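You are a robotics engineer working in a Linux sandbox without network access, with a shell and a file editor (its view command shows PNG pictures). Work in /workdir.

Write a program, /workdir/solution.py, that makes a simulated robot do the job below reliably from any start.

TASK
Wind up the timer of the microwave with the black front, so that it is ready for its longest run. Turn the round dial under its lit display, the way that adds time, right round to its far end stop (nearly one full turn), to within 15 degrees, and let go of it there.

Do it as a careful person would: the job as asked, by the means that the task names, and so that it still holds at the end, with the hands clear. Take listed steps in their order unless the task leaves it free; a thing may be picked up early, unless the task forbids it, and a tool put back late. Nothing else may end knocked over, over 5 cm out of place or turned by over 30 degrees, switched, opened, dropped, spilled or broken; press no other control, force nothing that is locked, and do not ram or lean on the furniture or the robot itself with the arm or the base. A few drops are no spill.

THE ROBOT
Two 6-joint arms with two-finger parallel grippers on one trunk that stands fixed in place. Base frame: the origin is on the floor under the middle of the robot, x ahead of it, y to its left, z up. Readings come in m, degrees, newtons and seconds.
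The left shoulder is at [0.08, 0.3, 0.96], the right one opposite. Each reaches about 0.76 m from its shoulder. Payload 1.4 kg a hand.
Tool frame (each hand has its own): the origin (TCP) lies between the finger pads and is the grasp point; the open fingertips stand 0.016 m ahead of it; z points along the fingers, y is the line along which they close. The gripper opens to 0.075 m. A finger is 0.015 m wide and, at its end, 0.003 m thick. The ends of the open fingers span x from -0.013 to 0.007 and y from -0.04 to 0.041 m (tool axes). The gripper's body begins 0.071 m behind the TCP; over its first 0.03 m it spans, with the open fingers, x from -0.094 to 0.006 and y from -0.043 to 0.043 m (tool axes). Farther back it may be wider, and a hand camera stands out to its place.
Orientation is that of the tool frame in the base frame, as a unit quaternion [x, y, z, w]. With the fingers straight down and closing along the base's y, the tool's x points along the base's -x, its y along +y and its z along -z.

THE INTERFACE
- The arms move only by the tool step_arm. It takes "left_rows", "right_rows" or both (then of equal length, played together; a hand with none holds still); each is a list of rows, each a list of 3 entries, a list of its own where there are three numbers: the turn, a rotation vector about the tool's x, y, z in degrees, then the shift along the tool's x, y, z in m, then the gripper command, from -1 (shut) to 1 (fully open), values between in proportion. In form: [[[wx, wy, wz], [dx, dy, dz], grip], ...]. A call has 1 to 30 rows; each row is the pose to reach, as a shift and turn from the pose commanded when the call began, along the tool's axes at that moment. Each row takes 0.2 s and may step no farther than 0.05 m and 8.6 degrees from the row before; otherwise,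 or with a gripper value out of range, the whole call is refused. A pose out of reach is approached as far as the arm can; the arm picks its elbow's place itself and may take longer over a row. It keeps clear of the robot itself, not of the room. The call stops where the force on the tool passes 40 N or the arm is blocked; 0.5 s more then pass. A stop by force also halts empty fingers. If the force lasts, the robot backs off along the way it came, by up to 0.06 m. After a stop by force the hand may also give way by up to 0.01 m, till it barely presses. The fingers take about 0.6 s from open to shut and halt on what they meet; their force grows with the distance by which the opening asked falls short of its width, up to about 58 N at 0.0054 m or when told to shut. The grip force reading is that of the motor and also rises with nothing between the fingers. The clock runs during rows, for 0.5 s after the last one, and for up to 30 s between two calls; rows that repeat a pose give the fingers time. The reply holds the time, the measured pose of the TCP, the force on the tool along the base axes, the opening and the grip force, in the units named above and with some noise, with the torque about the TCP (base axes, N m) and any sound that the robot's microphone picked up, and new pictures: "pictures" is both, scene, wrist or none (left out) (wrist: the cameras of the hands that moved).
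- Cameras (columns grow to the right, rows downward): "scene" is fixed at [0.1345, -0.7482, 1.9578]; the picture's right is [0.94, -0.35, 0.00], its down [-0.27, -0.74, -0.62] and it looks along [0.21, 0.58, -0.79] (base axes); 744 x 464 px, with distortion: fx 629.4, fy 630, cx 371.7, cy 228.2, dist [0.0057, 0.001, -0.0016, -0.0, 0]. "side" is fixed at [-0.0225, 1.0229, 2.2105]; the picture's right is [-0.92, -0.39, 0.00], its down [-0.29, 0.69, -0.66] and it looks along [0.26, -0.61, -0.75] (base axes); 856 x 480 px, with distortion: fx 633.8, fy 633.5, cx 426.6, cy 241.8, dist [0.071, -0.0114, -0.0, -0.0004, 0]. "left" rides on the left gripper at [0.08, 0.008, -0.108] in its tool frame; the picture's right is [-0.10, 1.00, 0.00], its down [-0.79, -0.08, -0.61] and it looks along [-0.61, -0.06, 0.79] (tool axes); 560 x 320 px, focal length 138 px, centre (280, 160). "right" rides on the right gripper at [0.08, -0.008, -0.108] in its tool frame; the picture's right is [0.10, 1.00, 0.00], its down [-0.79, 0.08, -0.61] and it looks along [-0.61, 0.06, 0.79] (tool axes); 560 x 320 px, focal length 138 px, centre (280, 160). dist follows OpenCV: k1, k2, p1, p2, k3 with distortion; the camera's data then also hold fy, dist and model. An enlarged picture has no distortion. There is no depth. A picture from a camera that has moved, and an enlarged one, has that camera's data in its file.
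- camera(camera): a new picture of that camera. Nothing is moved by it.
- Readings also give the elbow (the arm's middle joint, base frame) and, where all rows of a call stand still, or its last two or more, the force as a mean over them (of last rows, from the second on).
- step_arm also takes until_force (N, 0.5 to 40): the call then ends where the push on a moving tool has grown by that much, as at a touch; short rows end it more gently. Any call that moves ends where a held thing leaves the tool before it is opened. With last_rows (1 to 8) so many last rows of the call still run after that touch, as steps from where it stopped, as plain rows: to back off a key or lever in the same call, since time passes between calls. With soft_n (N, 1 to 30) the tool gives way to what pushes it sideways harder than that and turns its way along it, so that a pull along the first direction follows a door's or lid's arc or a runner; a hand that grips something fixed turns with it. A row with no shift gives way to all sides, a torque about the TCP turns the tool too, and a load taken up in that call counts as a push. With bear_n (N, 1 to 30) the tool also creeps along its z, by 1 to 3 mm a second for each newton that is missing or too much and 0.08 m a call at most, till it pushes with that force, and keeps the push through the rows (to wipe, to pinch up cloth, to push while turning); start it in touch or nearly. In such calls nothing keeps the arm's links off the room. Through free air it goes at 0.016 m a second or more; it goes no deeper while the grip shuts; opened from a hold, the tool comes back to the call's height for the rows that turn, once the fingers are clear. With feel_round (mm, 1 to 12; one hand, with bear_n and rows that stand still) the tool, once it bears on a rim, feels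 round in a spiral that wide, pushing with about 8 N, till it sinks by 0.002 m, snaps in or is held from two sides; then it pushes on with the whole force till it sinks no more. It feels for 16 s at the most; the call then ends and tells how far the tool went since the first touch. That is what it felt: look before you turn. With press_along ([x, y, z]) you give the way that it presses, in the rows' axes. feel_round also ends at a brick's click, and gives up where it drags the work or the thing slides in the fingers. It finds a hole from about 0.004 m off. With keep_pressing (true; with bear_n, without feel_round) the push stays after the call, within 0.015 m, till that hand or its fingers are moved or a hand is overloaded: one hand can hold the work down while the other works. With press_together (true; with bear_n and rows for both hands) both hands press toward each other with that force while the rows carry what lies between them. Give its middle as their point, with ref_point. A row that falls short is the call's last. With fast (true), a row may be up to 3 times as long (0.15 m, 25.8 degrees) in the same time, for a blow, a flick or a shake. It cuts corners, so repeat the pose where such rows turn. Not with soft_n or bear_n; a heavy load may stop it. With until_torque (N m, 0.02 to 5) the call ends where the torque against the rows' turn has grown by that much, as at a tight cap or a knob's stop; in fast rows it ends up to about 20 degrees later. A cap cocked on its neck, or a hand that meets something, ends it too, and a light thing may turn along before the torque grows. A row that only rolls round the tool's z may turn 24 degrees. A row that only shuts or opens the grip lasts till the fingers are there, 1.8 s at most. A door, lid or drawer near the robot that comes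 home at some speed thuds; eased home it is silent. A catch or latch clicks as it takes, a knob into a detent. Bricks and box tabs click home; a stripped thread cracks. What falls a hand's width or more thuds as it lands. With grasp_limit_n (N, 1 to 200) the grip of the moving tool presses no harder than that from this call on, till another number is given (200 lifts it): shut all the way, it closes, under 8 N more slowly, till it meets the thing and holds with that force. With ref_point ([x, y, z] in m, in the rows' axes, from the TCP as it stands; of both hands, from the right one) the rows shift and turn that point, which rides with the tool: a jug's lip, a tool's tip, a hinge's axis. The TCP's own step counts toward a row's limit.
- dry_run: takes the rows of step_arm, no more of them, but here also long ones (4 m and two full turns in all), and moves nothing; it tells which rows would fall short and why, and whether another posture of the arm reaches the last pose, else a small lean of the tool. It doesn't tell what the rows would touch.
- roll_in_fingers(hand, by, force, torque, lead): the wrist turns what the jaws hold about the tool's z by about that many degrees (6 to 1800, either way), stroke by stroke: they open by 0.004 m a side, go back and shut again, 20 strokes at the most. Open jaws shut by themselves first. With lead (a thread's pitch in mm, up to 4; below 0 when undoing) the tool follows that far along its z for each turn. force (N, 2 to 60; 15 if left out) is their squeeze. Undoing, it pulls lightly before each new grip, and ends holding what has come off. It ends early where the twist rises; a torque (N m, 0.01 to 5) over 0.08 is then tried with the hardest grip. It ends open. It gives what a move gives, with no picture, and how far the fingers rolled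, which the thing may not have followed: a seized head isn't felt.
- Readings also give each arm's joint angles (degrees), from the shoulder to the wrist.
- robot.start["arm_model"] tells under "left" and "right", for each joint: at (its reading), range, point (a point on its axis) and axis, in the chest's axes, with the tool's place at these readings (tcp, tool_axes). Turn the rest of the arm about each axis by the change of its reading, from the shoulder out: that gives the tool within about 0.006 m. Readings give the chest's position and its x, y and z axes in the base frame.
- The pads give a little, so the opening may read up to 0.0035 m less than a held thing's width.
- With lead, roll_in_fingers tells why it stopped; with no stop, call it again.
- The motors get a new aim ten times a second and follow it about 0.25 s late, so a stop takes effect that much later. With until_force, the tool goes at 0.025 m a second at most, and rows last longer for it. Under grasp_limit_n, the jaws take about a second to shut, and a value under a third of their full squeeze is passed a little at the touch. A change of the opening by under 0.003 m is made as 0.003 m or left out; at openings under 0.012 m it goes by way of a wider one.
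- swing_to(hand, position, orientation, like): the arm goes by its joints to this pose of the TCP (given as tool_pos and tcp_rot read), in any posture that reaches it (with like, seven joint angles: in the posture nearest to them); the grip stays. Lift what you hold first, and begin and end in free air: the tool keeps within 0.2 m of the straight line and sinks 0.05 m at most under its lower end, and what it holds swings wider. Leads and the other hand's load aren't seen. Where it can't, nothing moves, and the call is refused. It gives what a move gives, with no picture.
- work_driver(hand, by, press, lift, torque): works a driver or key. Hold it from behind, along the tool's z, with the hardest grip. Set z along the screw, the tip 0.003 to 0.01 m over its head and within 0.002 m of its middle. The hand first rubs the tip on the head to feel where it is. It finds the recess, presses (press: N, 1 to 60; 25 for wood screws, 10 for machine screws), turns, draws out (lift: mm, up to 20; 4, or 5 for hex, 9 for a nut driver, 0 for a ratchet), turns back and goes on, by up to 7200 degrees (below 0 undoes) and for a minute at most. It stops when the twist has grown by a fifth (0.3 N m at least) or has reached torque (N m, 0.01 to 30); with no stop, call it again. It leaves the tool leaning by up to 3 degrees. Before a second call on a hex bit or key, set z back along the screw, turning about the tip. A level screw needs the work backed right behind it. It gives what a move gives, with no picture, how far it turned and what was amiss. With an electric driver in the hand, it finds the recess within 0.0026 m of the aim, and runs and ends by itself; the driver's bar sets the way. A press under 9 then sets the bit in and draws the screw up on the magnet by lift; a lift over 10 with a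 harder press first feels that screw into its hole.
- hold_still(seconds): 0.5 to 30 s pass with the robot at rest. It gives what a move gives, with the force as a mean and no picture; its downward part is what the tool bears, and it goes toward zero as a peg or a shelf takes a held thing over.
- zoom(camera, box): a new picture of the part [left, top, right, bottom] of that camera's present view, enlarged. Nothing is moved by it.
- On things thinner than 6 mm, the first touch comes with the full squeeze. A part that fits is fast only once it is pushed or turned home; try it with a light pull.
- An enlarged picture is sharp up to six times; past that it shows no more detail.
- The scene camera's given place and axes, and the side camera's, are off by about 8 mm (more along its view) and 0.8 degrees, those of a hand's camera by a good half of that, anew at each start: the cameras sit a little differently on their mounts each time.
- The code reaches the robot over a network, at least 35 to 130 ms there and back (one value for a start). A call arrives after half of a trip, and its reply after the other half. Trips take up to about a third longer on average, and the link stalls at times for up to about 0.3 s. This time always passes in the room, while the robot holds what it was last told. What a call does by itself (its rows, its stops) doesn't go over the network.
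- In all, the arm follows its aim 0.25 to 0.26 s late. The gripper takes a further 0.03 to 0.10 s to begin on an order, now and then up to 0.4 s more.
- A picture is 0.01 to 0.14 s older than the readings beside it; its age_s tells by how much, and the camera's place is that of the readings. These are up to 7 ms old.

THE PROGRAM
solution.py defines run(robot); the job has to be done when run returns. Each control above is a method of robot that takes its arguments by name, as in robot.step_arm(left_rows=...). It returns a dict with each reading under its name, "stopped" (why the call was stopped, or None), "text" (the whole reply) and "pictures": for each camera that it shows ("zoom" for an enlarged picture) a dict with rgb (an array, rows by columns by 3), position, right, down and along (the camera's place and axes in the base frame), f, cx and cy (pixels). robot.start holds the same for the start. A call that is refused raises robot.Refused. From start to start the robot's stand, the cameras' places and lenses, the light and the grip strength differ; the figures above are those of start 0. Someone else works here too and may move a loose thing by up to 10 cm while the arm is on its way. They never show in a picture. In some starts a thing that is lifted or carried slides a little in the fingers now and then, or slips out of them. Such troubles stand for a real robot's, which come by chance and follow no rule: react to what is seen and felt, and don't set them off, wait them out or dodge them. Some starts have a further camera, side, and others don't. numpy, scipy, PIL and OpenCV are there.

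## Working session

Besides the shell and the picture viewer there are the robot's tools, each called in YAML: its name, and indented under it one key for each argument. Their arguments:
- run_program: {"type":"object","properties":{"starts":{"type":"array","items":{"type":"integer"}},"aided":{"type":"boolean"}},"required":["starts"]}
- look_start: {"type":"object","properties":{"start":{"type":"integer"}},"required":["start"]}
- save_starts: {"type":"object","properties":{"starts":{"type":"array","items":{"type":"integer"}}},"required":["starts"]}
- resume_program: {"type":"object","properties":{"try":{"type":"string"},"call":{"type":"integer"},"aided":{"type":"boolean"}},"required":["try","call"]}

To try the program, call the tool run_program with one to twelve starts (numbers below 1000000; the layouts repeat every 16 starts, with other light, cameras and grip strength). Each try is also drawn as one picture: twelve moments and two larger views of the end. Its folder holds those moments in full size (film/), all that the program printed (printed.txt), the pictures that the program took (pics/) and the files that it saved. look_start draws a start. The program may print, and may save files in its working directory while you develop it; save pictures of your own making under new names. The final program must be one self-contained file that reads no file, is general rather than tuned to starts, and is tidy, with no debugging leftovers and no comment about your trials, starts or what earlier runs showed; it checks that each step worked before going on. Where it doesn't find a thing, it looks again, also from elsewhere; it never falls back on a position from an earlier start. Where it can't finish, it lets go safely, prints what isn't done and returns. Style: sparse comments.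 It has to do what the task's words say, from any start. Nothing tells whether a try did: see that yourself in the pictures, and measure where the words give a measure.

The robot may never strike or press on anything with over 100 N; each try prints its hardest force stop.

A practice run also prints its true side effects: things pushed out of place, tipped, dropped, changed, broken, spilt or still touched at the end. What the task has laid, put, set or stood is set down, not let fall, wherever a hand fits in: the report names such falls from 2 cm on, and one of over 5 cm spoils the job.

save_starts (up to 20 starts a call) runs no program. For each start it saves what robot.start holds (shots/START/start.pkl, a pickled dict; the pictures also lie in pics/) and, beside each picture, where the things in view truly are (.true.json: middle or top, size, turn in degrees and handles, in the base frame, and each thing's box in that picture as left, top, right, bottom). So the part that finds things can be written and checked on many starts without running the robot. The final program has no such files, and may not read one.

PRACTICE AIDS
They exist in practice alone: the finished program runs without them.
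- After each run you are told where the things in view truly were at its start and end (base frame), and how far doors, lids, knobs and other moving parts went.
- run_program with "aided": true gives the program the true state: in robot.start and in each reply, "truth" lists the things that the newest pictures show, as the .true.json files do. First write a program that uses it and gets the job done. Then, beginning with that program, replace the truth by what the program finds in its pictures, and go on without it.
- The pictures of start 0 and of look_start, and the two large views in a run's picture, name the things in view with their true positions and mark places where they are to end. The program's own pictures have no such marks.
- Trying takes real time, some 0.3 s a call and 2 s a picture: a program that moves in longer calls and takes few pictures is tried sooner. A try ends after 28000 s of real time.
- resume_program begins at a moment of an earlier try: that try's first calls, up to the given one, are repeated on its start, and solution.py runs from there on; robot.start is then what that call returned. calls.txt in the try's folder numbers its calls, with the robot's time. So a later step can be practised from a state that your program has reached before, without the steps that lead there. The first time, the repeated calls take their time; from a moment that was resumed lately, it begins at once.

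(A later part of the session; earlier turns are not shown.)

View /workdir/s.png

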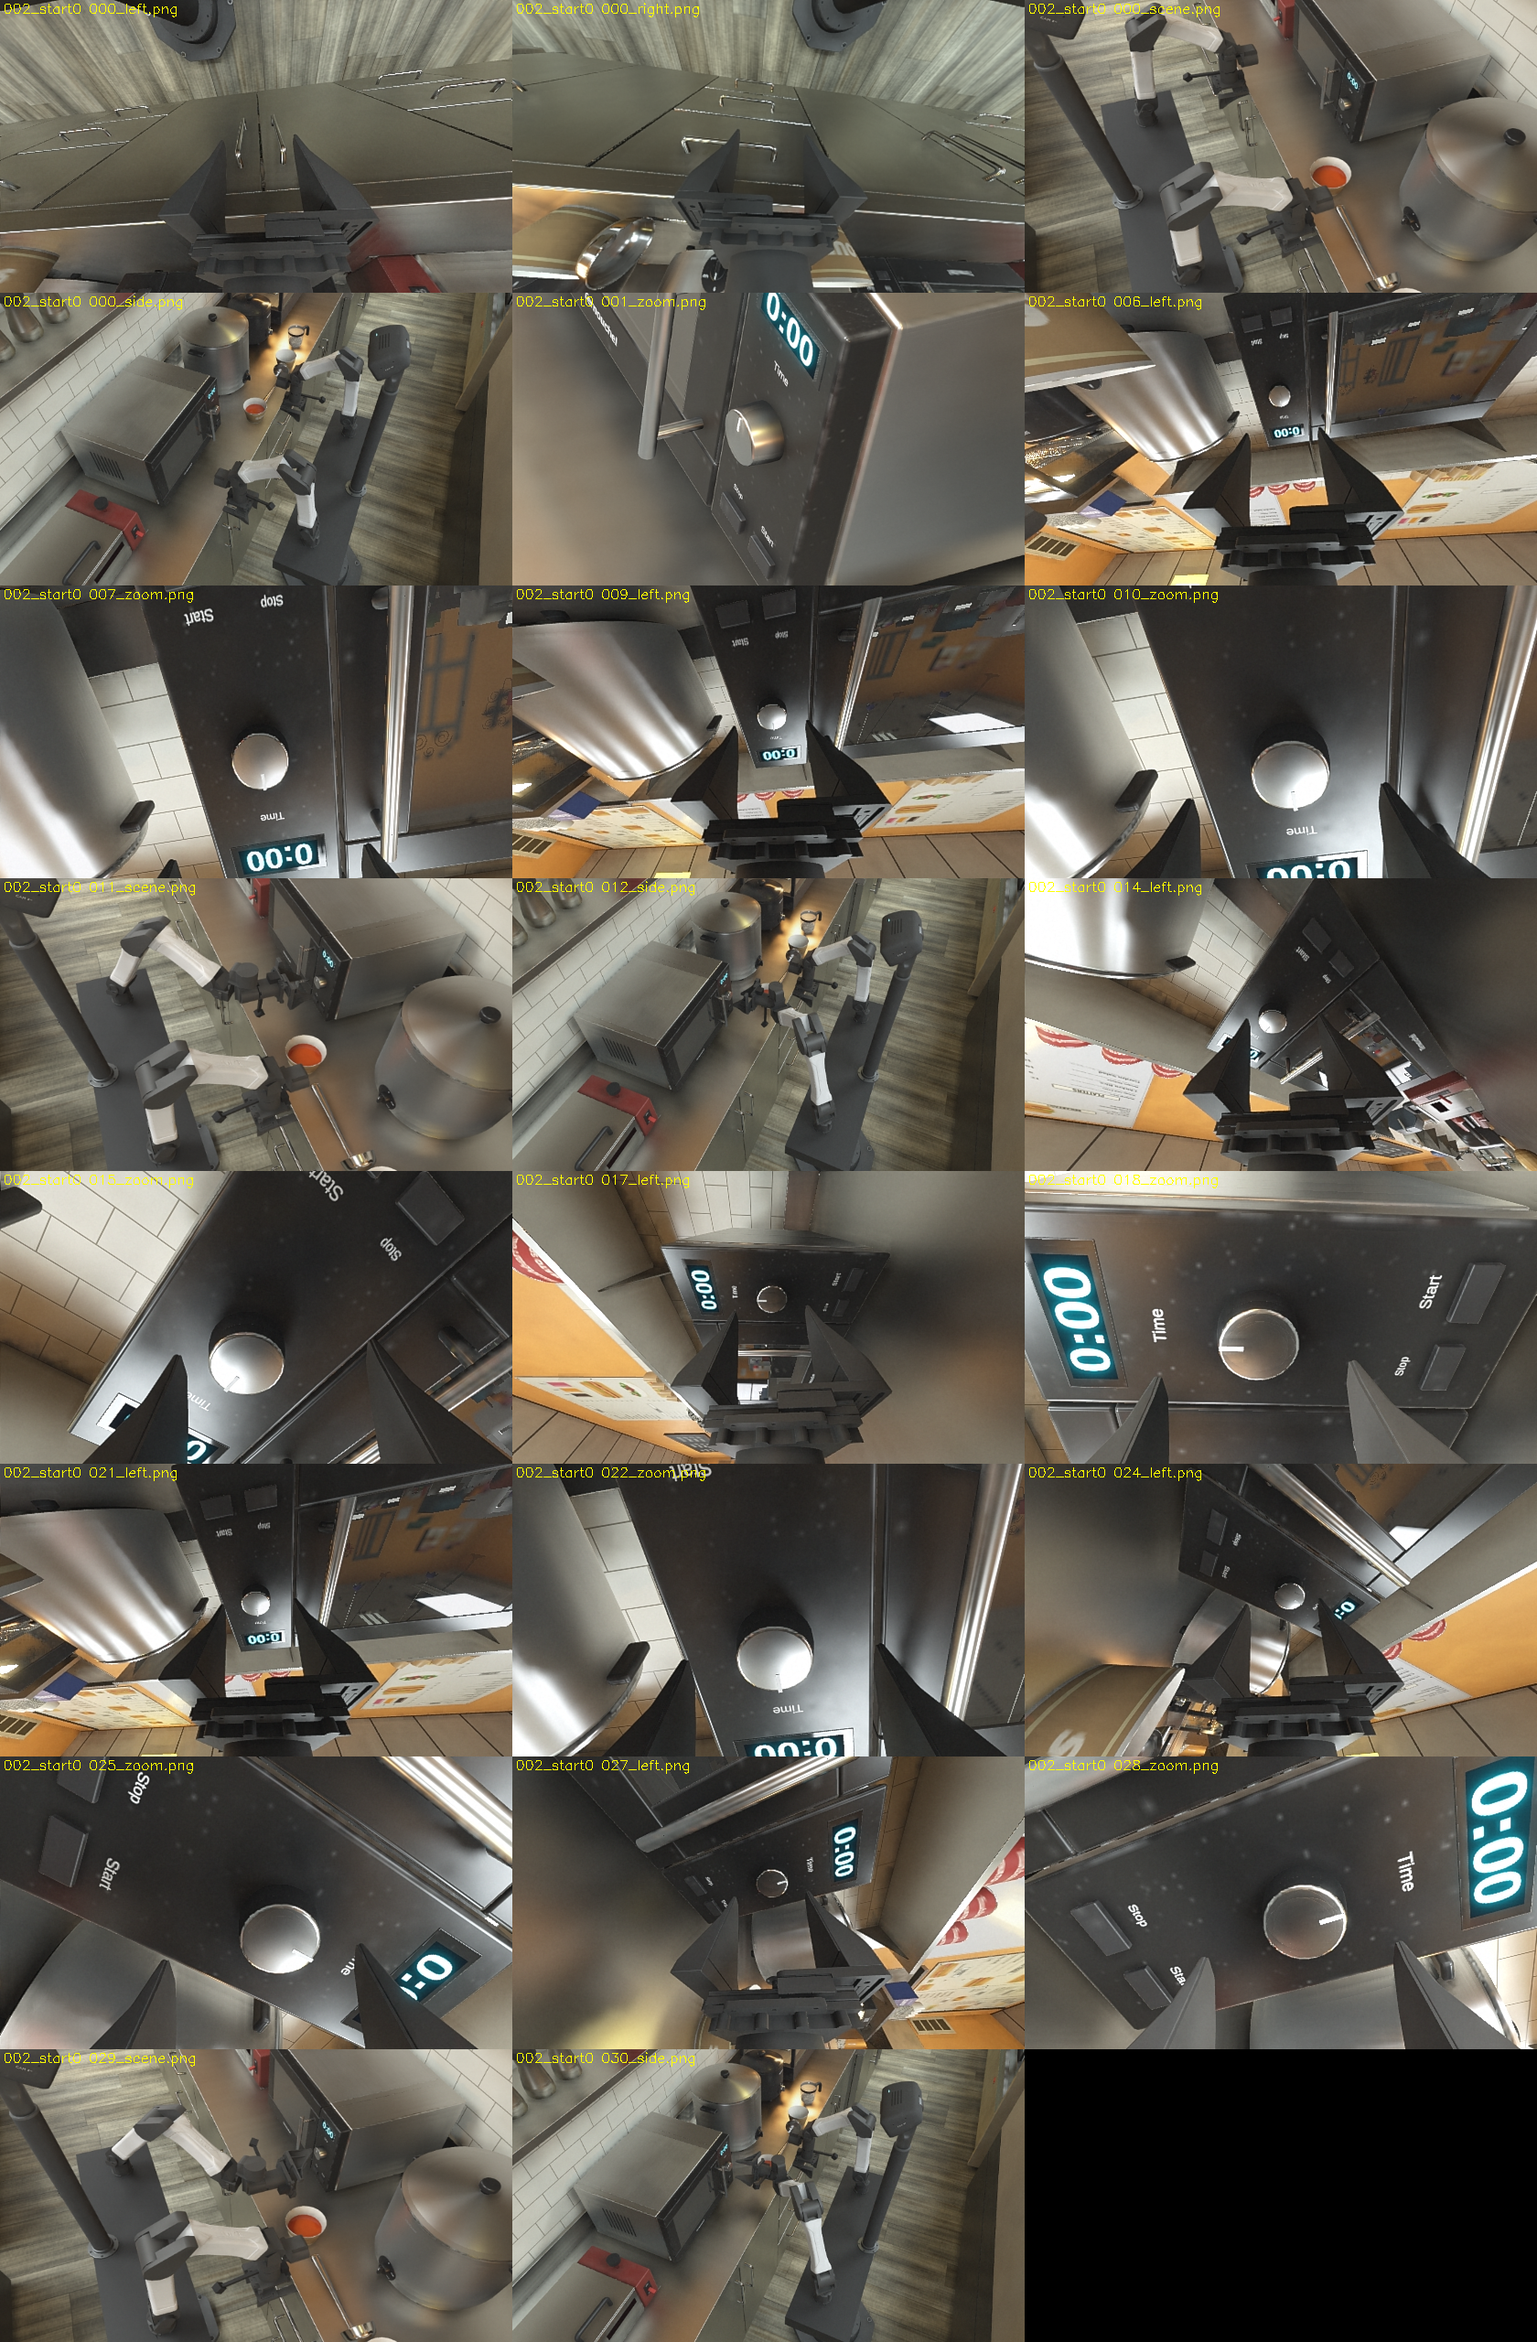

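```bash
cd /workdir; cat > rect.py <<'E'
import pickle,numpy as np,cv2,sys
def rectify(c,centre,half,res):
    ys=np.arange(half[0],-half[0],-res);zs=np.arange(half[1],-half[1],-res)
    Y,Z=np.meshgrid(ys,zs);P=np.stack([0*Y,Y,Z],-1)+centre-c['position']
    z=P@c['along'];u=c['cx']+c['f']*(P@c['right'])/z-.5;v=c['cy']+c['f']*(P@c['down'])/z-.5
    return cv2.remap(c['rgb'],u.astype('f4'),v.astype('f4'),cv2.INTER_CUBIC)
if __name__=='__main__':
  rows=[]
  for run,dial in (('002_start0',(.602,-.008,1.057)),('002_start1',(.702,-.058,1.057))):
    log=pickle.load(open(f'runs/{run}/log.pkl','rb'));row=[];row2=[]
    for k,r in log[1:]:
        if k=='cam':
            c=list(r['pictures'].values())[0]
            im=rectify(c,np.array(dial)+[.022,0,0],(.1,.16),.0008)[:400,:250].copy();cv2.drawMarker(im,(125,200),(255,0,0));row.append(im)
        if k=='zoom':
            c=list(r['pictures'].values())[0]
            im=rectify(c,np.array(dial),(.04,.04),.00032)[:250,:250].copy();cv2.circle(im,(125,125),62,(255,0,0));row2.append(im)
    rows+= [np.hstack(row),np.hstack(row2)]
  cv2.imwrite('s.png',np.vstack(rows)[...,::-1])
E
python3 rect.py
```

```text
(no output)
```

View /workdir/s.png

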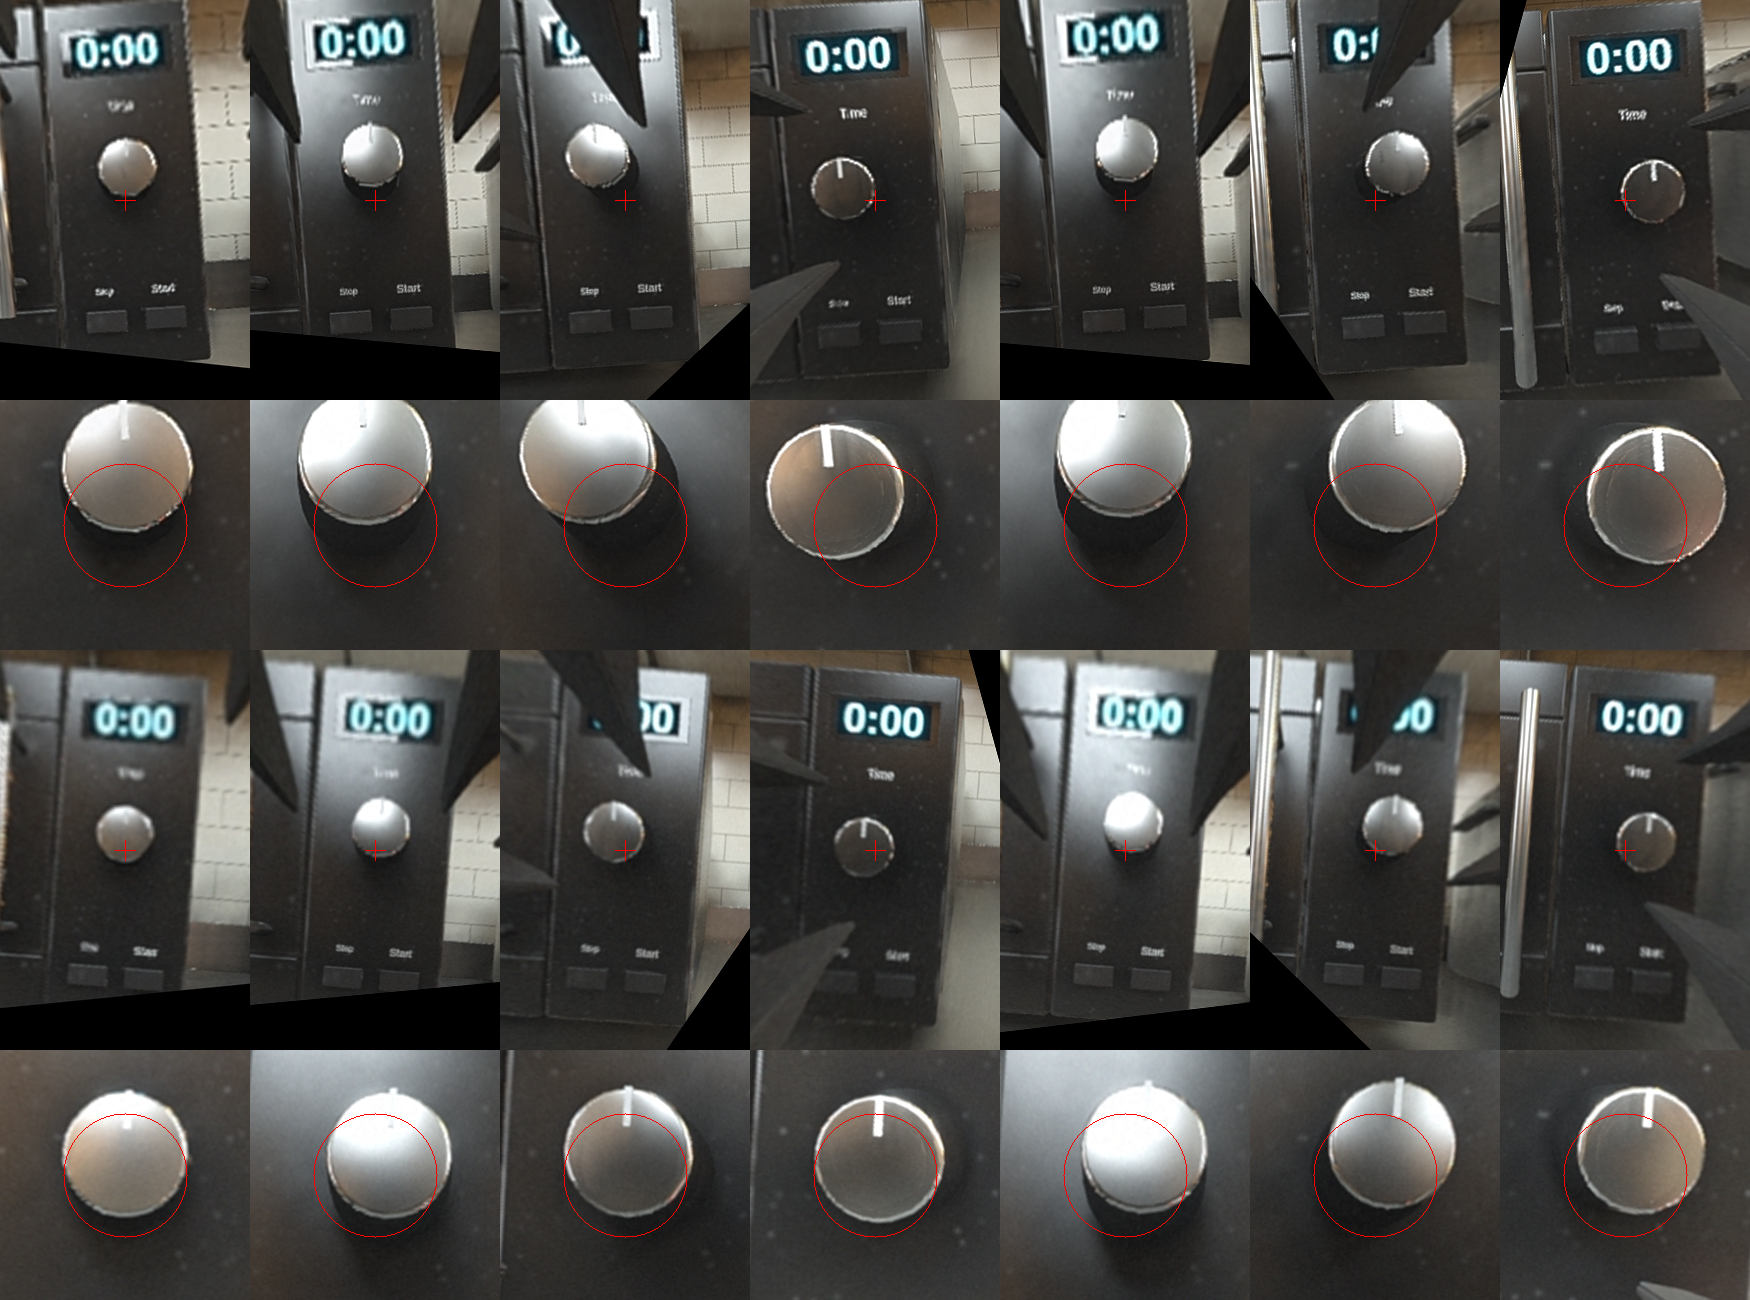

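```bash
cd /workdir; cat > solution.py <<'E'
import pickle
import numpy as np
from scipy.spatial.transform import Rotation as Rot
R0=Rot.from_matrix(np.array([[0,0,-1],[0,1,0],[1,0,0.]]).T)
def proj(c,p):
    d=np.array(p)-c['position']; z=d@c['along']
    return np.array([c['cx']+c['f']*(d@c['right'])/z,c['cy']+c['f']*(d@c['down'])/z])
def run(robot):
    log={}
    S={'r':robot.start}
    tr=robot.start['truth']
    dial=np.array([t for t in tr if 'time dial' in t['name']][0]['centre'])
    h='left' if dial[1]>0.03 else 'right'
    log['dial']=dial;log['hand']=h
    def pose(): return np.array(S['r'][h+'_tool_pos']),Rot.from_quat(S['r'][h+'_tcp_rot'])
    S['c']=pose()
    def move(p,R,g=1,**k):
        p0,r0=S['c']; d=r0.inv().apply(p-p0); w=(r0.inv()*R).as_rotvec(degrees=True)
        n=int(max(np.linalg.norm(d)/.03,np.linalg.norm(w)/8))+1
        S['r']=robot.step_arm(**{h+'_rows':[[list(w*i/n),list(d*i/n),g] for i in range(1,n+1)]},**k)
        S['c']=(p,R)
        p1,r1=pose(); log.setdefault('txt',[]).append(str(('move',np.round(p,3),'err',np.round((p1-p)*1000,1),np.round((r1*R.inv()).as_rotvec(degrees=True),1),S['r']['stopped'],S['r'][h+'_width'])))
    def zoom(name,cam,c,p,half):
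        u=proj(c,p); H,W=c['rgb'].shape[:2]
        r=robot.zoom(camera=cam,box=[int(u[0]-half*W/H),max(0,int(u[1]-half)),int(u[0]+half*W/H),int(u[1]+half)]); log[name]=(r['pictures']['zoom'],S['r'])
    def look(name,p,half):
        r=robot.camera(camera=h); log[name+'_full']=(r['pictures'][h],S['r']); zoom(name,h,r['pictures'][h],p,half)
    for cam in ('scene','side'):
        if cam in robot.start['pictures']: zoom(cam,cam,robot.start['pictures'][cam],dial+[0.01,0,.06],42)
    p,R=pose()
    move(p+[-0.01,0,0.07],R)
    move(np.array([p[0],p[1],1.11]),Rot.from_euler('y',45,degrees=True)*R0)
    move(dial+[-.18,0,0.12],R0)
    p,R=pose(); tip=p+R.apply([0,0,.012])
    look('open',tip,32); c=log['open_full'][0]
    move(*S['c'],g=-0.4); zoom('half',h,c,tip,32)
    move(*S['c'],g=-1); zoom('shut',h,c,tip,32)
    roll=lambda a:R0*Rot.from_euler('z',a,degrees=True)
    move(dial+[-.15,0,0.0],roll(95)); look('far',dial,85)
    move(dial+[-.06,0,0.0],roll(95)); look('near95',dial,45)
    move(dial+[-.06,0,0.0],roll(15)); look('near15',dial,45)
    pickle.dump(log,open('log.pkl','wb'))
E
```

```text
(no output)
```

run_program:
  starts: [0,3,4,6,9,14]
  aided: true

```text
start 0: the program ran to its end; ended at 16 s after 20 calls; force stops 0; side effects: none; picture: runs/003_start0/film.png
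truly, at the start (base frame, m): microwave time dial middle [0.613, -0.008, 1.057], turned to 0.0 degrees (shut 0.0, open 330.0); soup cup middle [0.5, -0.18, 0.938], turned -107.0 degrees; ladle middle [0.49, -0.4, 0.943], turned -90.0 degrees; top wrap drawer middle [0.574, -0.375, 0.736], slid to 0.0 (shut 0.0, open 0.4); soup kettle heat dial middle [0.628, -0.38, 0.952], turned to 210.0 degrees (shut 210.0, open 0.0); soup cup middle [0.5, -0.6, 0.938], turned 99.0 degrees; microwave door middle [0.638, 0.236, 1.051], turned to 0.0 degrees (shut 0.0, open 100.0); catering can middle [0.578, 0.27, 0.592], turned -94.0 degrees; microwave start button middle [0.622, -0.03, 0.949], slid to -0.0 (shut 0.0, open 0.002); bun steamer power switch middle [0.619, 0.58, 0.975], turned to -18.0 degrees (shut -18.0, open 18.0); microwave stop button middle [0.622, 0.014, 0.949], slid to -0.0 (shut 0.0, open 0.002)
truly, at the end (base frame, m): microwave time dial middle [0.613, -0.008, 1.057], turned to 0.0 degrees (shut 0.0, open 330.0); microwave start button middle [0.622, -0.03, 0.949], slid to -0.0 (shut 0.0, open 0.002); microwave stop button middle [0.622, 0.014, 0.949], slid to -0.0 (shut 0.0, open 0.002); soup cup middle [0.5, -0.18, 0.938], turned -107.0 degrees; microwave door middle [0.638, 0.236, 1.051], turned to 0.0 degrees (shut 0.0, open 100.0); microwave turntable middle [0.818, 0.228, 0.948], turned to 0.0 degrees (shut 0.0, open 90.0); soup kettle heat dial middle [0.628, -0.38, 0.952], turned to 210.0 degrees (shut 210.0, open 0.0); catering can middle [0.578, 0.27, 0.592], turned -94.0 degrees; bun steamer power switch middle [0.619, 0.58, 0.975], turned to -18.0 degrees (shut -18.0, open 18.0)
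truly, parts that move: microwave time dial turns from 0 (shut) to 330 (open) degrees: 0 at the start, 0 to 0 on the way, 0 at the end; top wrap drawer slides from 0 (shut) to 400 (open) mm: 0 at the start, 0 to 0 on the way, 0 at the end; soup kettle heat dial turns from 210 (shut) to 0 (open) degrees: 210 at the start, 210 to 210 on the way, 210 at the end; microwave door turns from 0 (shut) to 100 (open) degrees: 0 at the start, 0 to 0 on the way, 0 at the end; microwave start button slides from 0 (shut) to 2 (open) mm: -0 at the start, -0 to -0 on the way, -0 at the end; bun steamer power switch turns from -18 (shut) to 18 (open) degrees: -18 at the start, -18 to -18 on the way, -18 at the end; microwave stop button slides from 0 (shut) to 2 (open) mm: -0 at the start, -0 to -0 on the way, -0 at the end; microwave turntable turns from 0 (shut) to 90 (open) degrees: 0 at the start, 0 to 0 on the way, 0 at the end

start 3: the program ran to its end; ended at 16 s after 20 calls; force stops 0; side effects: none; picture: runs/003_start3/film.png
truly, at the start (base frame, m): microwave time dial middle [0.663, 0.042, 1.057], turned to 0.0 degrees (shut 0.0, open 330.0); ladle middle [0.54, -0.35, 0.943], turned -90.0 degrees; soup cup middle [0.55, -0.13, 0.938], turned -107.0 degrees; top wrap drawer middle [0.624, -0.325, 0.736], slid to 0.0 (shut 0.0, open 0.4); soup kettle heat dial middle [0.678, -0.33, 0.952], turned to 210.0 degrees (shut 210.0, open 0.0); soup cup middle [0.55, -0.55, 0.938], turned 99.0 degrees; microwave door middle [0.688, 0.286, 1.051], turned to 0.0 degrees (shut 0.0, open 100.0); microwave stop button middle [0.672, 0.064, 0.949], slid to -0.0 (shut 0.0, open 0.002); catering can middle [0.628, 0.32, 0.592], turned -94.0 degrees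; microwave start button middle [0.672, 0.02, 0.949], slid to -0.0 (shut 0.0, open 0.002); right can cupboard door middle [0.479, 0.126, 0.499], turned to 0.0 degrees (shut 0.0, open 100.0); bun steamer power switch middle [0.669, 0.63, 0.975], turned to -18.0 degrees (shut -18.0, open 18.0)
truly, at the end (base frame, m): microwave time dial middle [0.663, 0.042, 1.057], turned to 0.0 degrees (shut 0.0, open 330.0); microwave start button middle [0.672, 0.02, 0.949], slid to -0.0 (shut 0.0, open 0.002); microwave stop button middle [0.672, 0.064, 0.949], slid to -0.0 (shut 0.0, open 0.002); ladle middle [0.54, -0.35, 0.943], turned -90.0 degrees; soup cup middle [0.55, -0.13, 0.938], turned -107.0 degrees; microwave door middle [0.688, 0.286, 1.051], turned to 0.0 degrees (shut 0.0, open 100.0); top wrap drawer middle [0.624, -0.325, 0.736], slid to 0.0 (shut 0.0, open 0.4); soup kettle heat dial middle [0.678, -0.33, 0.952], turned to 210.0 degrees (shut 210.0, open 0.0); soup cup middle [0.55, -0.55, 0.938], turned 99.0 degrees; microwave turntable middle [0.868, 0.278, 0.948], turned to 0.0 degrees (shut 0.0, open 90.0); soup kettle middle [0.853, -0.33, 1.05], turned -90.0 degrees
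truly, parts that move: microwave time dial turns from 0 (shut) to 330 (open) degrees: 0 at the start, 0 to 0 on the way, 0 at the end; top wrap drawer slides from 0 (shut) to 400 (open) mm: 0 at the start, 0 to 0 on the way, 0 at the end; soup kettle heat dial turns from 210 (shut) to 0 (open) degrees: 210 at the start, 210 to 210 on the way, 210 at the end; microwave door turns from 0 (shut) to 100 (open) degrees: 0 at the start, 0 to 0 on the way, 0 at the end; microwave stop button slides from 0 (shut) to 2 (open) mm: -0 at the start, -0 to -0 on the way, -0 at the end; microwave start button slides from 0 (shut) to 2 (open) mm: -0 at the start, -0 to -0 on the way, -0 at the end; right can cupboard door turns from 0 (shut) to 100 (open) degrees: 0 at the start, 0 to 0 on the way, 0 at the end; bun steamer power switch turns from -18 (shut) to 18 (open) degrees: -18 at the start, -18 to -18 on the way, -18 at the end

start 4: the program ran to its end; ended at 17 s after 20 calls; force stops 0; side effects: none; picture: runs/003_start4/film.png
truly, at the start (base frame, m): microwave time dial middle [0.613, -0.008, 1.057], turned to 0.0 degrees (shut 0.0, open 330.0); soup cup middle [0.5, -0.18, 0.938], turned -107.0 degrees; ladle middle [0.49, -0.4, 0.943], turned -90.0 degrees; top wrap drawer middle [0.574, -0.375, 0.736], slid to 0.0 (shut 0.0, open 0.4); soup kettle heat dial middle [0.628, -0.38, 0.952], turned to 210.0 degrees (shut 210.0, open 0.0); soup cup middle [0.5, -0.6, 0.938], turned 99.0 degrees; microwave door middle [0.638, 0.236, 1.051], turned to 0.0 degrees (shut 0.0, open 100.0); catering can middle [0.578, 0.27, 0.592], turned -94.0 degrees; microwave start button middle [0.622, -0.03, 0.949], slid to -0.0 (shut 0.0, open 0.002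); microwave stop button middle [0.622, 0.014, 0.949], slid to -0.0 (shut 0.0, open 0.002); bun steamer power switch middle [0.619, 0.58, 0.975], turned to -18.0 degrees (shut -18.0, open 18.0)
truly, at the end (base frame, m): microwave time dial middle [0.613, -0.008, 1.057], turned to 0.0 degrees (shut 0.0, open 330.0); microwave start button middle [0.622, -0.03, 0.949], slid to -0.0 (shut 0.0, open 0.002); microwave stop button middle [0.622, 0.014, 0.949], slid to -0.0 (shut 0.0, open 0.002); soup cup middle [0.5, -0.18, 0.938], turned -107.0 degrees; microwave door middle [0.638, 0.236, 1.051], turned to 0.0 degrees (shut 0.0, open 100.0); microwave turntable middle [0.818, 0.228, 0.948], turned to 0.0 degrees (shut 0.0, open 90.0); soup kettle heat dial middle [0.628, -0.38, 0.952], turned to 210.0 degrees (shut 210.0, open 0.0); catering can middle [0.578, 0.27, 0.592], turned -94.0 degrees; bun steamer power switch middle [0.619, 0.58, 0.975], turned to -18.0 degrees (shut -18.0, open 18.0); soup kettle middle [0.803, -0.38, 1.05], turned -90.0 degrees
truly, parts that move: microwave time dial turns from 0 (shut) to 330 (open) degrees: 0 at the start, 0 to 0 on the way, 0 at the end; top wrap drawer slides from 0 (shut) to 400 (open) mm: 0 at the start, 0 to 0 on the way, 0 at the end; soup kettle heat dial turns from 210 (shut) to 0 (open) degrees: 210 at the start, 210 to 210 on the way, 210 at the end; microwave door turns from 0 (shut) to 100 (open) degrees: 0 at the start, 0 to 0 on the way, 0 at the end; microwave start button slides from 0 (shut) to 2 (open) mm: -0 at the start, -0 to -0 on the way, -0 at the end; microwave stop button slides from 0 (shut) to 2 (open) mm: -0 at the start, -0 to -0 on the way, -0 at the end; bun steamer power switch turns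 from -18 (shut) to 18 (open) degrees: -18 at the start, -18 to -18 on the way, -18 at the end; microwave turntable turns from 0 (shut) to 90 (open) degrees: 0 at the start, 0 to 0 on the way, 0 at the end

start 6: the program ran to its end; ended at 17 s after 20 calls; force stops 0; side effects: none; picture: runs/003_start6/film.png
truly, at the start (base frame, m): microwave time dial middle [0.713, -0.008, 1.057], turned to 0.0 degrees (shut 0.0, open 330.0); soup cup middle [0.6, -0.18, 0.938], turned -107.0 degrees; ladle middle [0.59, -0.4, 0.943], turned -90.0 degrees; top wrap drawer middle [0.674, -0.375, 0.736], slid to 0.0 (shut 0.0, open 0.4); soup kettle heat dial middle [0.728, -0.38, 0.952], turned to 210.0 degrees (shut 210.0, open 0.0); soup cup middle [0.6, -0.6, 0.938], turned 99.0 degrees; microwave door middle [0.738, 0.236, 1.051], turned to 0.0 degrees (shut 0.0, open 100.0); catering can middle [0.678, 0.27, 0.592], turned -94.0 degrees; microwave start button middle [0.722, -0.03, 0.949], slid to -0.0 (shut 0.0, open 0.002); bun steamer power switch middle [0.719, 0.58, 0.975], turned to -18.0 degrees (shut -18.0, open 18.0); microwave stop button middle [0.722, 0.014, 0.949], slid to -0.0 (shut 0.0, open 0.002)
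truly, at the end (base frame, m): microwave time dial middle [0.713, -0.008, 1.057], turned to 0.0 degrees (shut 0.0, open 330.0); microwave start button middle [0.722, -0.03, 0.949], slid to -0.0 (shut 0.0, open 0.002); microwave stop button middle [0.722, 0.014, 0.949], slid to -0.0 (shut 0.0, open 0.002); soup cup middle [0.6, -0.18, 0.938], turned -107.0 degrees; microwave door middle [0.738, 0.236, 1.051], turned to 0.0 degrees (shut 0.0, open 100.0); microwave turntable middle [0.918, 0.228, 0.948], turned to 0.0 degrees (shut 0.0, open 90.0); soup kettle heat dial middle [0.728, -0.38, 0.952], turned to 210.0 degrees (shut 210.0, open 0.0); catering can middle [0.678, 0.27, 0.592], turned -94.0 degrees; soup kettle middle [0.903, -0.38, 1.05], turned -90.0 degrees; bun steamer power switch middle [0.719, 0.58, 0.975], turned to -18.0 degrees (shut -18.0, open 18.0)
truly, parts that move: microwave time dial turns from 0 (shut) to 330 (open) degrees: 0 at the start, 0 to 0 on the way, 0 at the end; top wrap drawer slides from 0 (shut) to 400 (open) mm: 0 at the start, 0 to 0 on the way, 0 at the end; soup kettle heat dial turns from 210 (shut) to 0 (open) degrees: 210 at the start, 210 to 210 on the way, 210 at the end; microwave door turns from 0 (shut) to 100 (open) degrees: 0 at the start, 0 to 0 on the way, 0 at the end; microwave start button slides from 0 (shut) to 2 (open) mm: -0 at the start, -0 to -0 on the way, -0 at the end; bun steamer power switch turns from -18 (shut) to 18 (open) degrees: -18 at the start, -18 to -18 on the way, -18 at the end; microwave stop button slides from 0 (shut) to 2 (open) mm: -0 at the start, -0 to -0 on the way, -0 at the end; microwave turntable turns from 0 (shut) to 90 (open) degrees: 0 at the start, 0 to 0 on the way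, 0 at the end

start 9: the program ran to its end; ended at 16 s after 20 calls; force stops 0; side effects: none; picture: runs/003_start9/film.png
truly, at the start (base frame, m): microwave time dial middle [0.713, -0.058, 1.057], turned to 0.0 degrees (shut 0.0, open 330.0); soup cup middle [0.6, -0.23, 0.938], turned -107.0 degrees; ladle middle [0.59, -0.45, 0.943], turned -90.0 degrees; top wrap drawer middle [0.674, -0.425, 0.736], slid to 0.0 (shut 0.0, open 0.4); soup kettle heat dial middle [0.728, -0.43, 0.952], turned to 210.0 degrees (shut 210.0, open 0.0); microwave door middle [0.738, 0.186, 1.051], turned to 0.0 degrees (shut 0.0, open 100.0); microwave start button middle [0.722, -0.08, 0.949], slid to -0.0 (shut 0.0, open 0.002); bun steamer power switch middle [0.719, 0.53, 0.975], turned to -18.0 degrees (shut -18.0, open 18.0); soup cup middle [0.6, -0.65, 0.938], turned 99.0 degrees; catering can middle [0.678, 0.22, 0.592], turned -94.0 degrees; microwave stop button middle [0.722, -0.036, 0.949], slid to -0.0 (shut 0.0, open 0.002); left can cupboard door middle [0.529, 0.474, 0.499], turned to 0.0 degrees (shut 0.0, open 100.0)
truly, at the end (base frame, m): microwave time dial middle [0.713, -0.058, 1.057], turned to 0.0 degrees (shut 0.0, open 330.0); microwave start button middle [0.722, -0.08, 0.949], slid to -0.0 (shut 0.0, open 0.002); microwave stop button middle [0.722, -0.036, 0.949], slid to -0.0 (shut 0.0, open 0.002); soup cup middle [0.6, -0.23, 0.938], turned -107.0 degrees; microwave door middle [0.738, 0.186, 1.051], turned to 0.0 degrees (shut 0.0, open 100.0); microwave turntable middle [0.918, 0.178, 0.948], turned to 0.0 degrees (shut 0.0, open 90.0); soup kettle heat dial middle [0.728, -0.43, 0.952], turned to 210.0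 degrees (shut 210.0, open 0.0); bun steamer power switch middle [0.719, 0.53, 0.975], turned to -18.0 degrees (shut -18.0, open 18.0); catering can middle [0.678, 0.22, 0.592], turned -94.0 degrees; left can cupboard door middle [0.529, 0.474, 0.499], turned to 0.0 degrees (shut 0.0, open 100.0)
truly, parts that move: microwave time dial turns from 0 (shut) to 330 (open) degrees: 0 at the start, 0 to 0 on the way, 0 at the end; top wrap drawer slides from 0 (shut) to 400 (open) mm: 0 at the start, 0 to 0 on the way, 0 at the end; soup kettle heat dial turns from 210 (shut) to 0 (open) degrees: 210 at the start, 210 to 210 on the way, 210 at the end; microwave door turns from 0 (shut) to 100 (open) degrees: 0 at the start, 0 to 0 on the way, 0 at the end; microwave start button slides from 0 (shut) to 2 (open) mm: -0 at the start, -0 to -0 on the way, -0 at the end; bun steamer power switch turns from -18 (shut) to 18 (open) degrees: -18 at the start, -18 to -18 on the way, -18 at the end; microwave stop button slides from 0 (shut) to 2 (open) mm: -0 at the start, -0 to -0 on the way, -0 at the end; left can cupboard door turns from 0 (shut) to 100 (open) degrees: 0 at the start, 0 to 0 on the way, 0 at the end

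start 14: the program ran to its end; ended at 15 s after 20 calls; force stops 0; side effects: none; picture: runs/003_start14/film.png
truly, at the start (base frame, m): microwave time dial middle [0.663, 0.042, 1.057], turned to 0.0 degrees (shut 0.0, open 330.0); ladle middle [0.54, -0.35, 0.943], turned -90.0 degrees; soup cup middle [0.55, -0.13, 0.938], turned -107.0 degrees; top wrap drawer middle [0.624, -0.325, 0.736], slid to 0.0 (shut 0.0, open 0.4); soup kettle heat dial middle [0.678, -0.33, 0.952], turned to 210.0 degrees (shut 210.0, open 0.0); soup cup middle [0.55, -0.55, 0.938], turned 99.0 degrees; microwave door middle [0.688, 0.286, 1.051], turned to 0.0 degrees (shut 0.0, open 100.0); microwave stop button middle [0.672, 0.064, 0.949], slid to -0.0 (shut 0.0, open 0.002); catering can middle [0.628, 0.32, 0.592], turned -94.0 degrees; microwave start button middle [0.672, 0.02, 0.949], slid to -0.0 (shut 0.0, open 0.002); right can cupboard door middle [0.479, 0.126, 0.499], turned to 0.0 degrees (shut 0.0, open 100.0); bun steamer power switch middle [0.669, 0.63, 0.975], turned to -18.0 degrees (shut -18.0, open 18.0)
truly, at the end (base frame, m): microwave time dial middle [0.663, 0.042, 1.057], turned to 0.0 degrees (shut 0.0, open 330.0); microwave stop button middle [0.672, 0.064, 0.949], slid to -0.0 (shut 0.0, open 0.002); microwave start button middle [0.672, 0.02, 0.949], slid to -0.0 (shut 0.0, open 0.002); ladle middle [0.54, -0.35, 0.943], turned -90.0 degrees; soup cup middle [0.55, -0.13, 0.938], turned -107.0 degrees; microwave door middle [0.688, 0.286, 1.051], turned to 0.0 degrees (shut 0.0, open 100.0); top wrap drawer middle [0.624, -0.325, 0.736], slid to 0.0 (shut 0.0, open 0.4); soup kettle heat dial middle [0.678, -0.33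, 0.952], turned to 210.0 degrees (shut 210.0, open 0.0); soup cup middle [0.55, -0.55, 0.938], turned 99.0 degrees; microwave turntable middle [0.868, 0.278, 0.948], turned to 0.0 degrees (shut 0.0, open 90.0); soup kettle middle [0.853, -0.33, 1.05], turned -90.0 degrees
truly, parts that move: microwave time dial turns from 0 (shut) to 330 (open) degrees: 0 at the start, 0 to 0 on the way, 0 at the end; top wrap drawer slides from 0 (shut) to 400 (open) mm: 0 at the start, 0 to 0 on the way, 0 at the end; soup kettle heat dial turns from 210 (shut) to 0 (open) degrees: 210 at the start, 210 to 210 on the way, 210 at the end; microwave door turns from 0 (shut) to 100 (open) degrees: 0 at the start, 0 to 0 on the way, 0 at the end; microwave stop button slides from 0 (shut) to 2 (open) mm: -0 at the start, -0 to -0 on the way, -0 at the end; microwave start button slides from 0 (shut) to 2 (open) mm: -0 at the start, -0 to -0 on the way, -0 at the end; right can cupboard door turns from 0 (shut) to 100 (open) degrees: 0 at the start, 0 to 0 on the way, 0 at the end; bun steamer power switch turns from -18 (shut) to 18 (open) degrees: -18 at the start, -18 to -18 on the way, -18 at the end
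```

```bash
cd /workdir; python3 - <<'E'
import pickle,glob,cv2,numpy as np
rows=[]
for f in sorted(glob.glob('runs/003*/log.pkl')):
    L=pickle.load(open(f,'rb'))
    if 'start0' in f or 'start6' in f: print(f,*L['txt'],sep='\n')
    rows.append(np.hstack([cv2.resize(L[k][0]['rgb'],(490,280)) for k in ('scene','open','half','far')]))
cv2.imwrite('s.png',np.vstack(rows)[...,::-1])
E
```

```text
runs/003_start0/log.pkl
('move', array([ 0.295, -0.303,  0.954]), 'err', array([-1.9,  0. , -5.5]), array([-0. ,  0.7, -0. ]), None, 0.075)
('move', array([ 0.305, -0.303,  1.11 ]), 'err', array([-0.6,  1.3, -5.4]), array([0., 1., 0.]), None, 0.075)
('move', array([ 0.433, -0.008,  1.177]), 'err', array([-2.1, -3.1, -1.6]), array([-0.1,  0.5,  0.1]), None, 0.075)
('move', array([ 0.433, -0.008,  1.177]), 'err', array([-2. , -2.5,  0.9]), array([0. , 0. , 0.2]), None, 0.022)
('move', array([ 0.433, -0.008,  1.177]), 'err', array([-1.8, -2.7,  1. ]), array([0. , 0. , 0.2]), None, 0.0)
('move', array([ 0.463, -0.008,  1.057]), 'err', array([-2. ,  0.8,  5.1]), array([ 0.1, -0.3, -0.2]), None, 0.075)
('move', array([ 0.553, -0.008,  1.057]), 'err', array([-3.4, -1.2,  3.9]), array([-0.1, -0.4, -0.2]), None, 0.075)
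('move', array([ 0.553, -0.008,  1.057]), 'err', array([-1. , -1.8,  3.5]), array([ 0.6, -0.6, -0.1]), None, 0.075)
runs/003_start6/log.pkl
('move', array([ 0.389, -0.303,  0.954]), 'err', array([-0.7, -0.3, -4.3]), array([ 0.,  1., -0.]), None, 0.075)
('move', array([ 0.399, -0.303,  1.11 ]), 'err', array([-0.2,  0.1, -0.4]), array([-0.2,  0.6, -0.1]), None, 0.075)
('move', array([ 0.533, -0.008,  1.177]), 'err', array([-1.4, -2.2, -3.5]), array([-0.2,  0.5,  0. ]), None, 0.075)
('move', array([ 0.533, -0.008,  1.177]), 'err', array([-1.3, -1.8, -2. ]), array([0. , 0.3, 0.2]), None, 0.0223)
('move', array([ 0.533, -0.008,  1.177]), 'err', array([-1.4, -1.6, -1.7]), array([0. , 0.3, 0.2]), None, 0.0)
('move', array([ 0.563, -0.008,  1.057]), 'err', array([-1.4,  0.6,  6.7]), array([-0.1, -0.4, -0.2]), None, 0.0745)
('move', array([ 0.653, -0.008,  1.057]), 'err', array([-2.8, -2.3,  5.7]), array([-0.2, -0.6, -0.3]), None, 0.0745)
('move', array([ 0.653, -0.008,  1.057]), 'err', array([-0.8, -1.2,  6.2]), array([ 0.7, -0.4,  0.2]), None, 0.0745)
```

View /workdir/s.png

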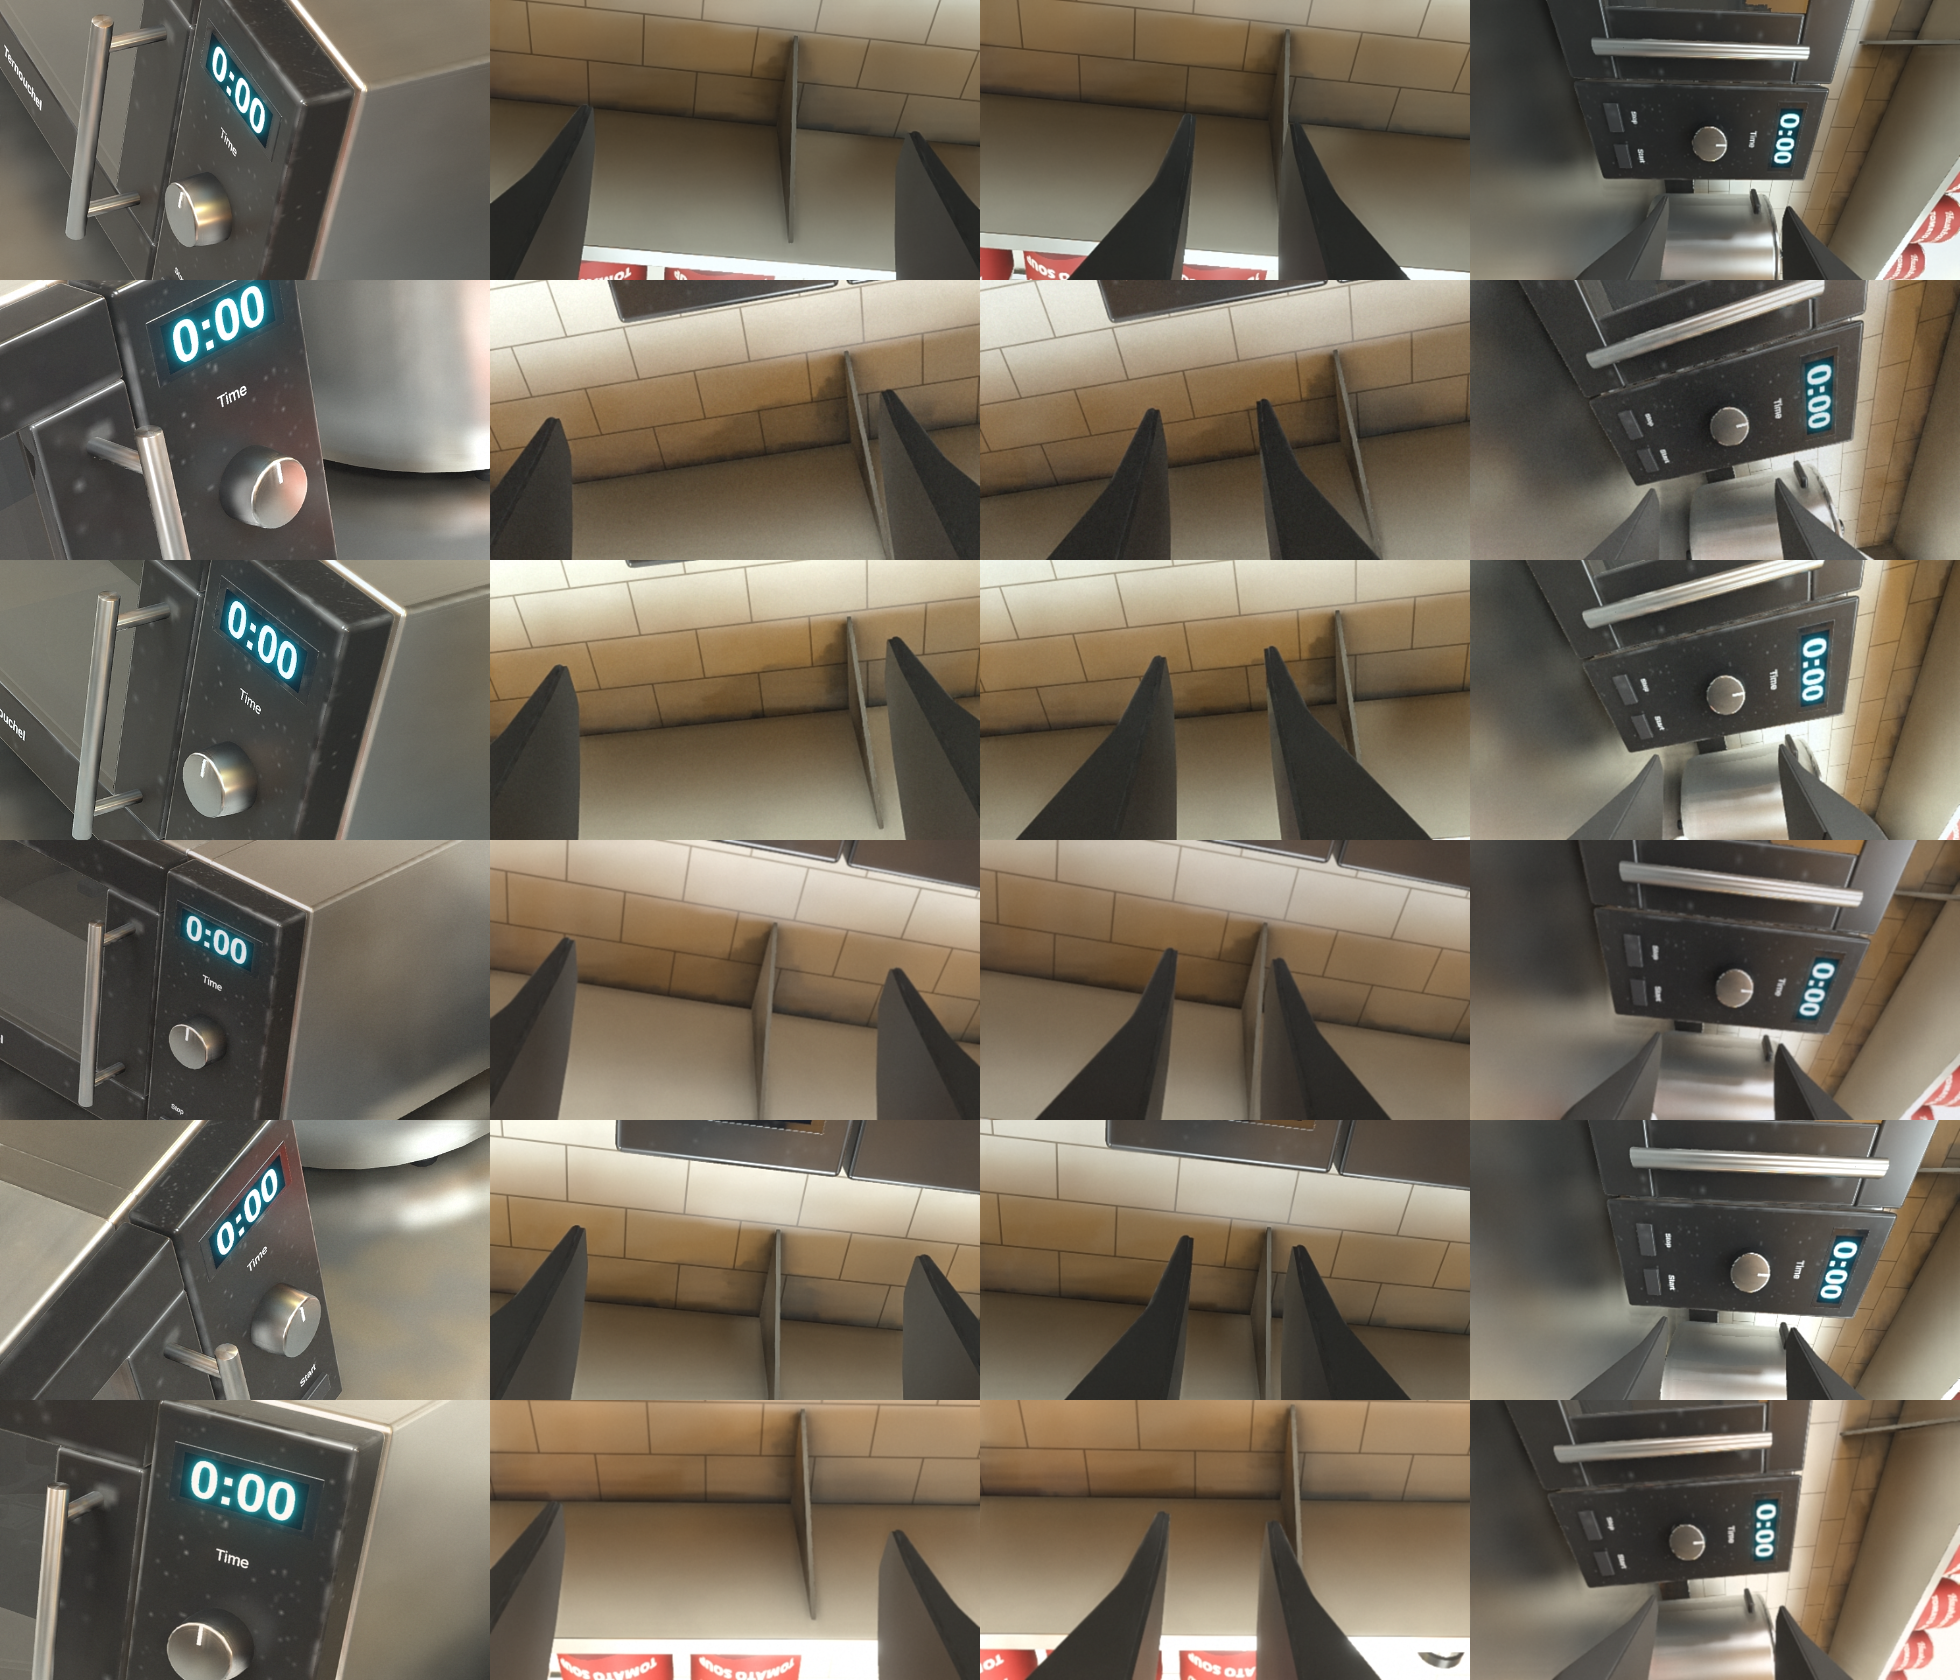

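```bash
cd /workdir; cat > t1.py <<'E'
import pickle,glob,cv2,numpy as np
from scipy.spatial.transform import Rotation as Rot
rows=[]
for f in sorted(glob.glob('runs/003*/log.pkl')):
    L=pickle.load(open(f,'rb'));h=L['hand']
    c,r=L['open'];R=Rot.from_quat(r[h+'_tcp_rot']);p=np.array(r[h+'_tool_pos'])
    ims=[L[k][0]['rgb'][:,120:440] for k in ('near95','near15')]
    for y in (-.0375,):
        X,Z=np.meshgrid(np.arange(320)*.00025-.05,.03-np.arange(320)*.00025)
        P=R.apply(np.stack([X,0*X+y,Z],-1).reshape(-1,3)).reshape(320,320,3)+p-c['position']
        z=P@c['along'];u=c['cx']+c['f']*(P@c['right'])/z-.5;v=c['cy']+c['f']*(P@c['down'])/z-.5
        im=cv2.remap(c['rgb'],u.astype('f4'),v.astype('f4'),cv2.INTER_CUBIC);im=np.clip(im*1.8,0,255).astype('u1')
        cv2.drawMarker(im,(200,120),(255,0,0));cv2.rectangle(im,(148,56),(228,120),(0,255,0));ims.append(im)
    rows.append(np.vstack(ims))
cv2.imwrite('s.png',np.hstack(rows)[...,::-1])
E
python3 t1.py
```

```text
(no output)
```

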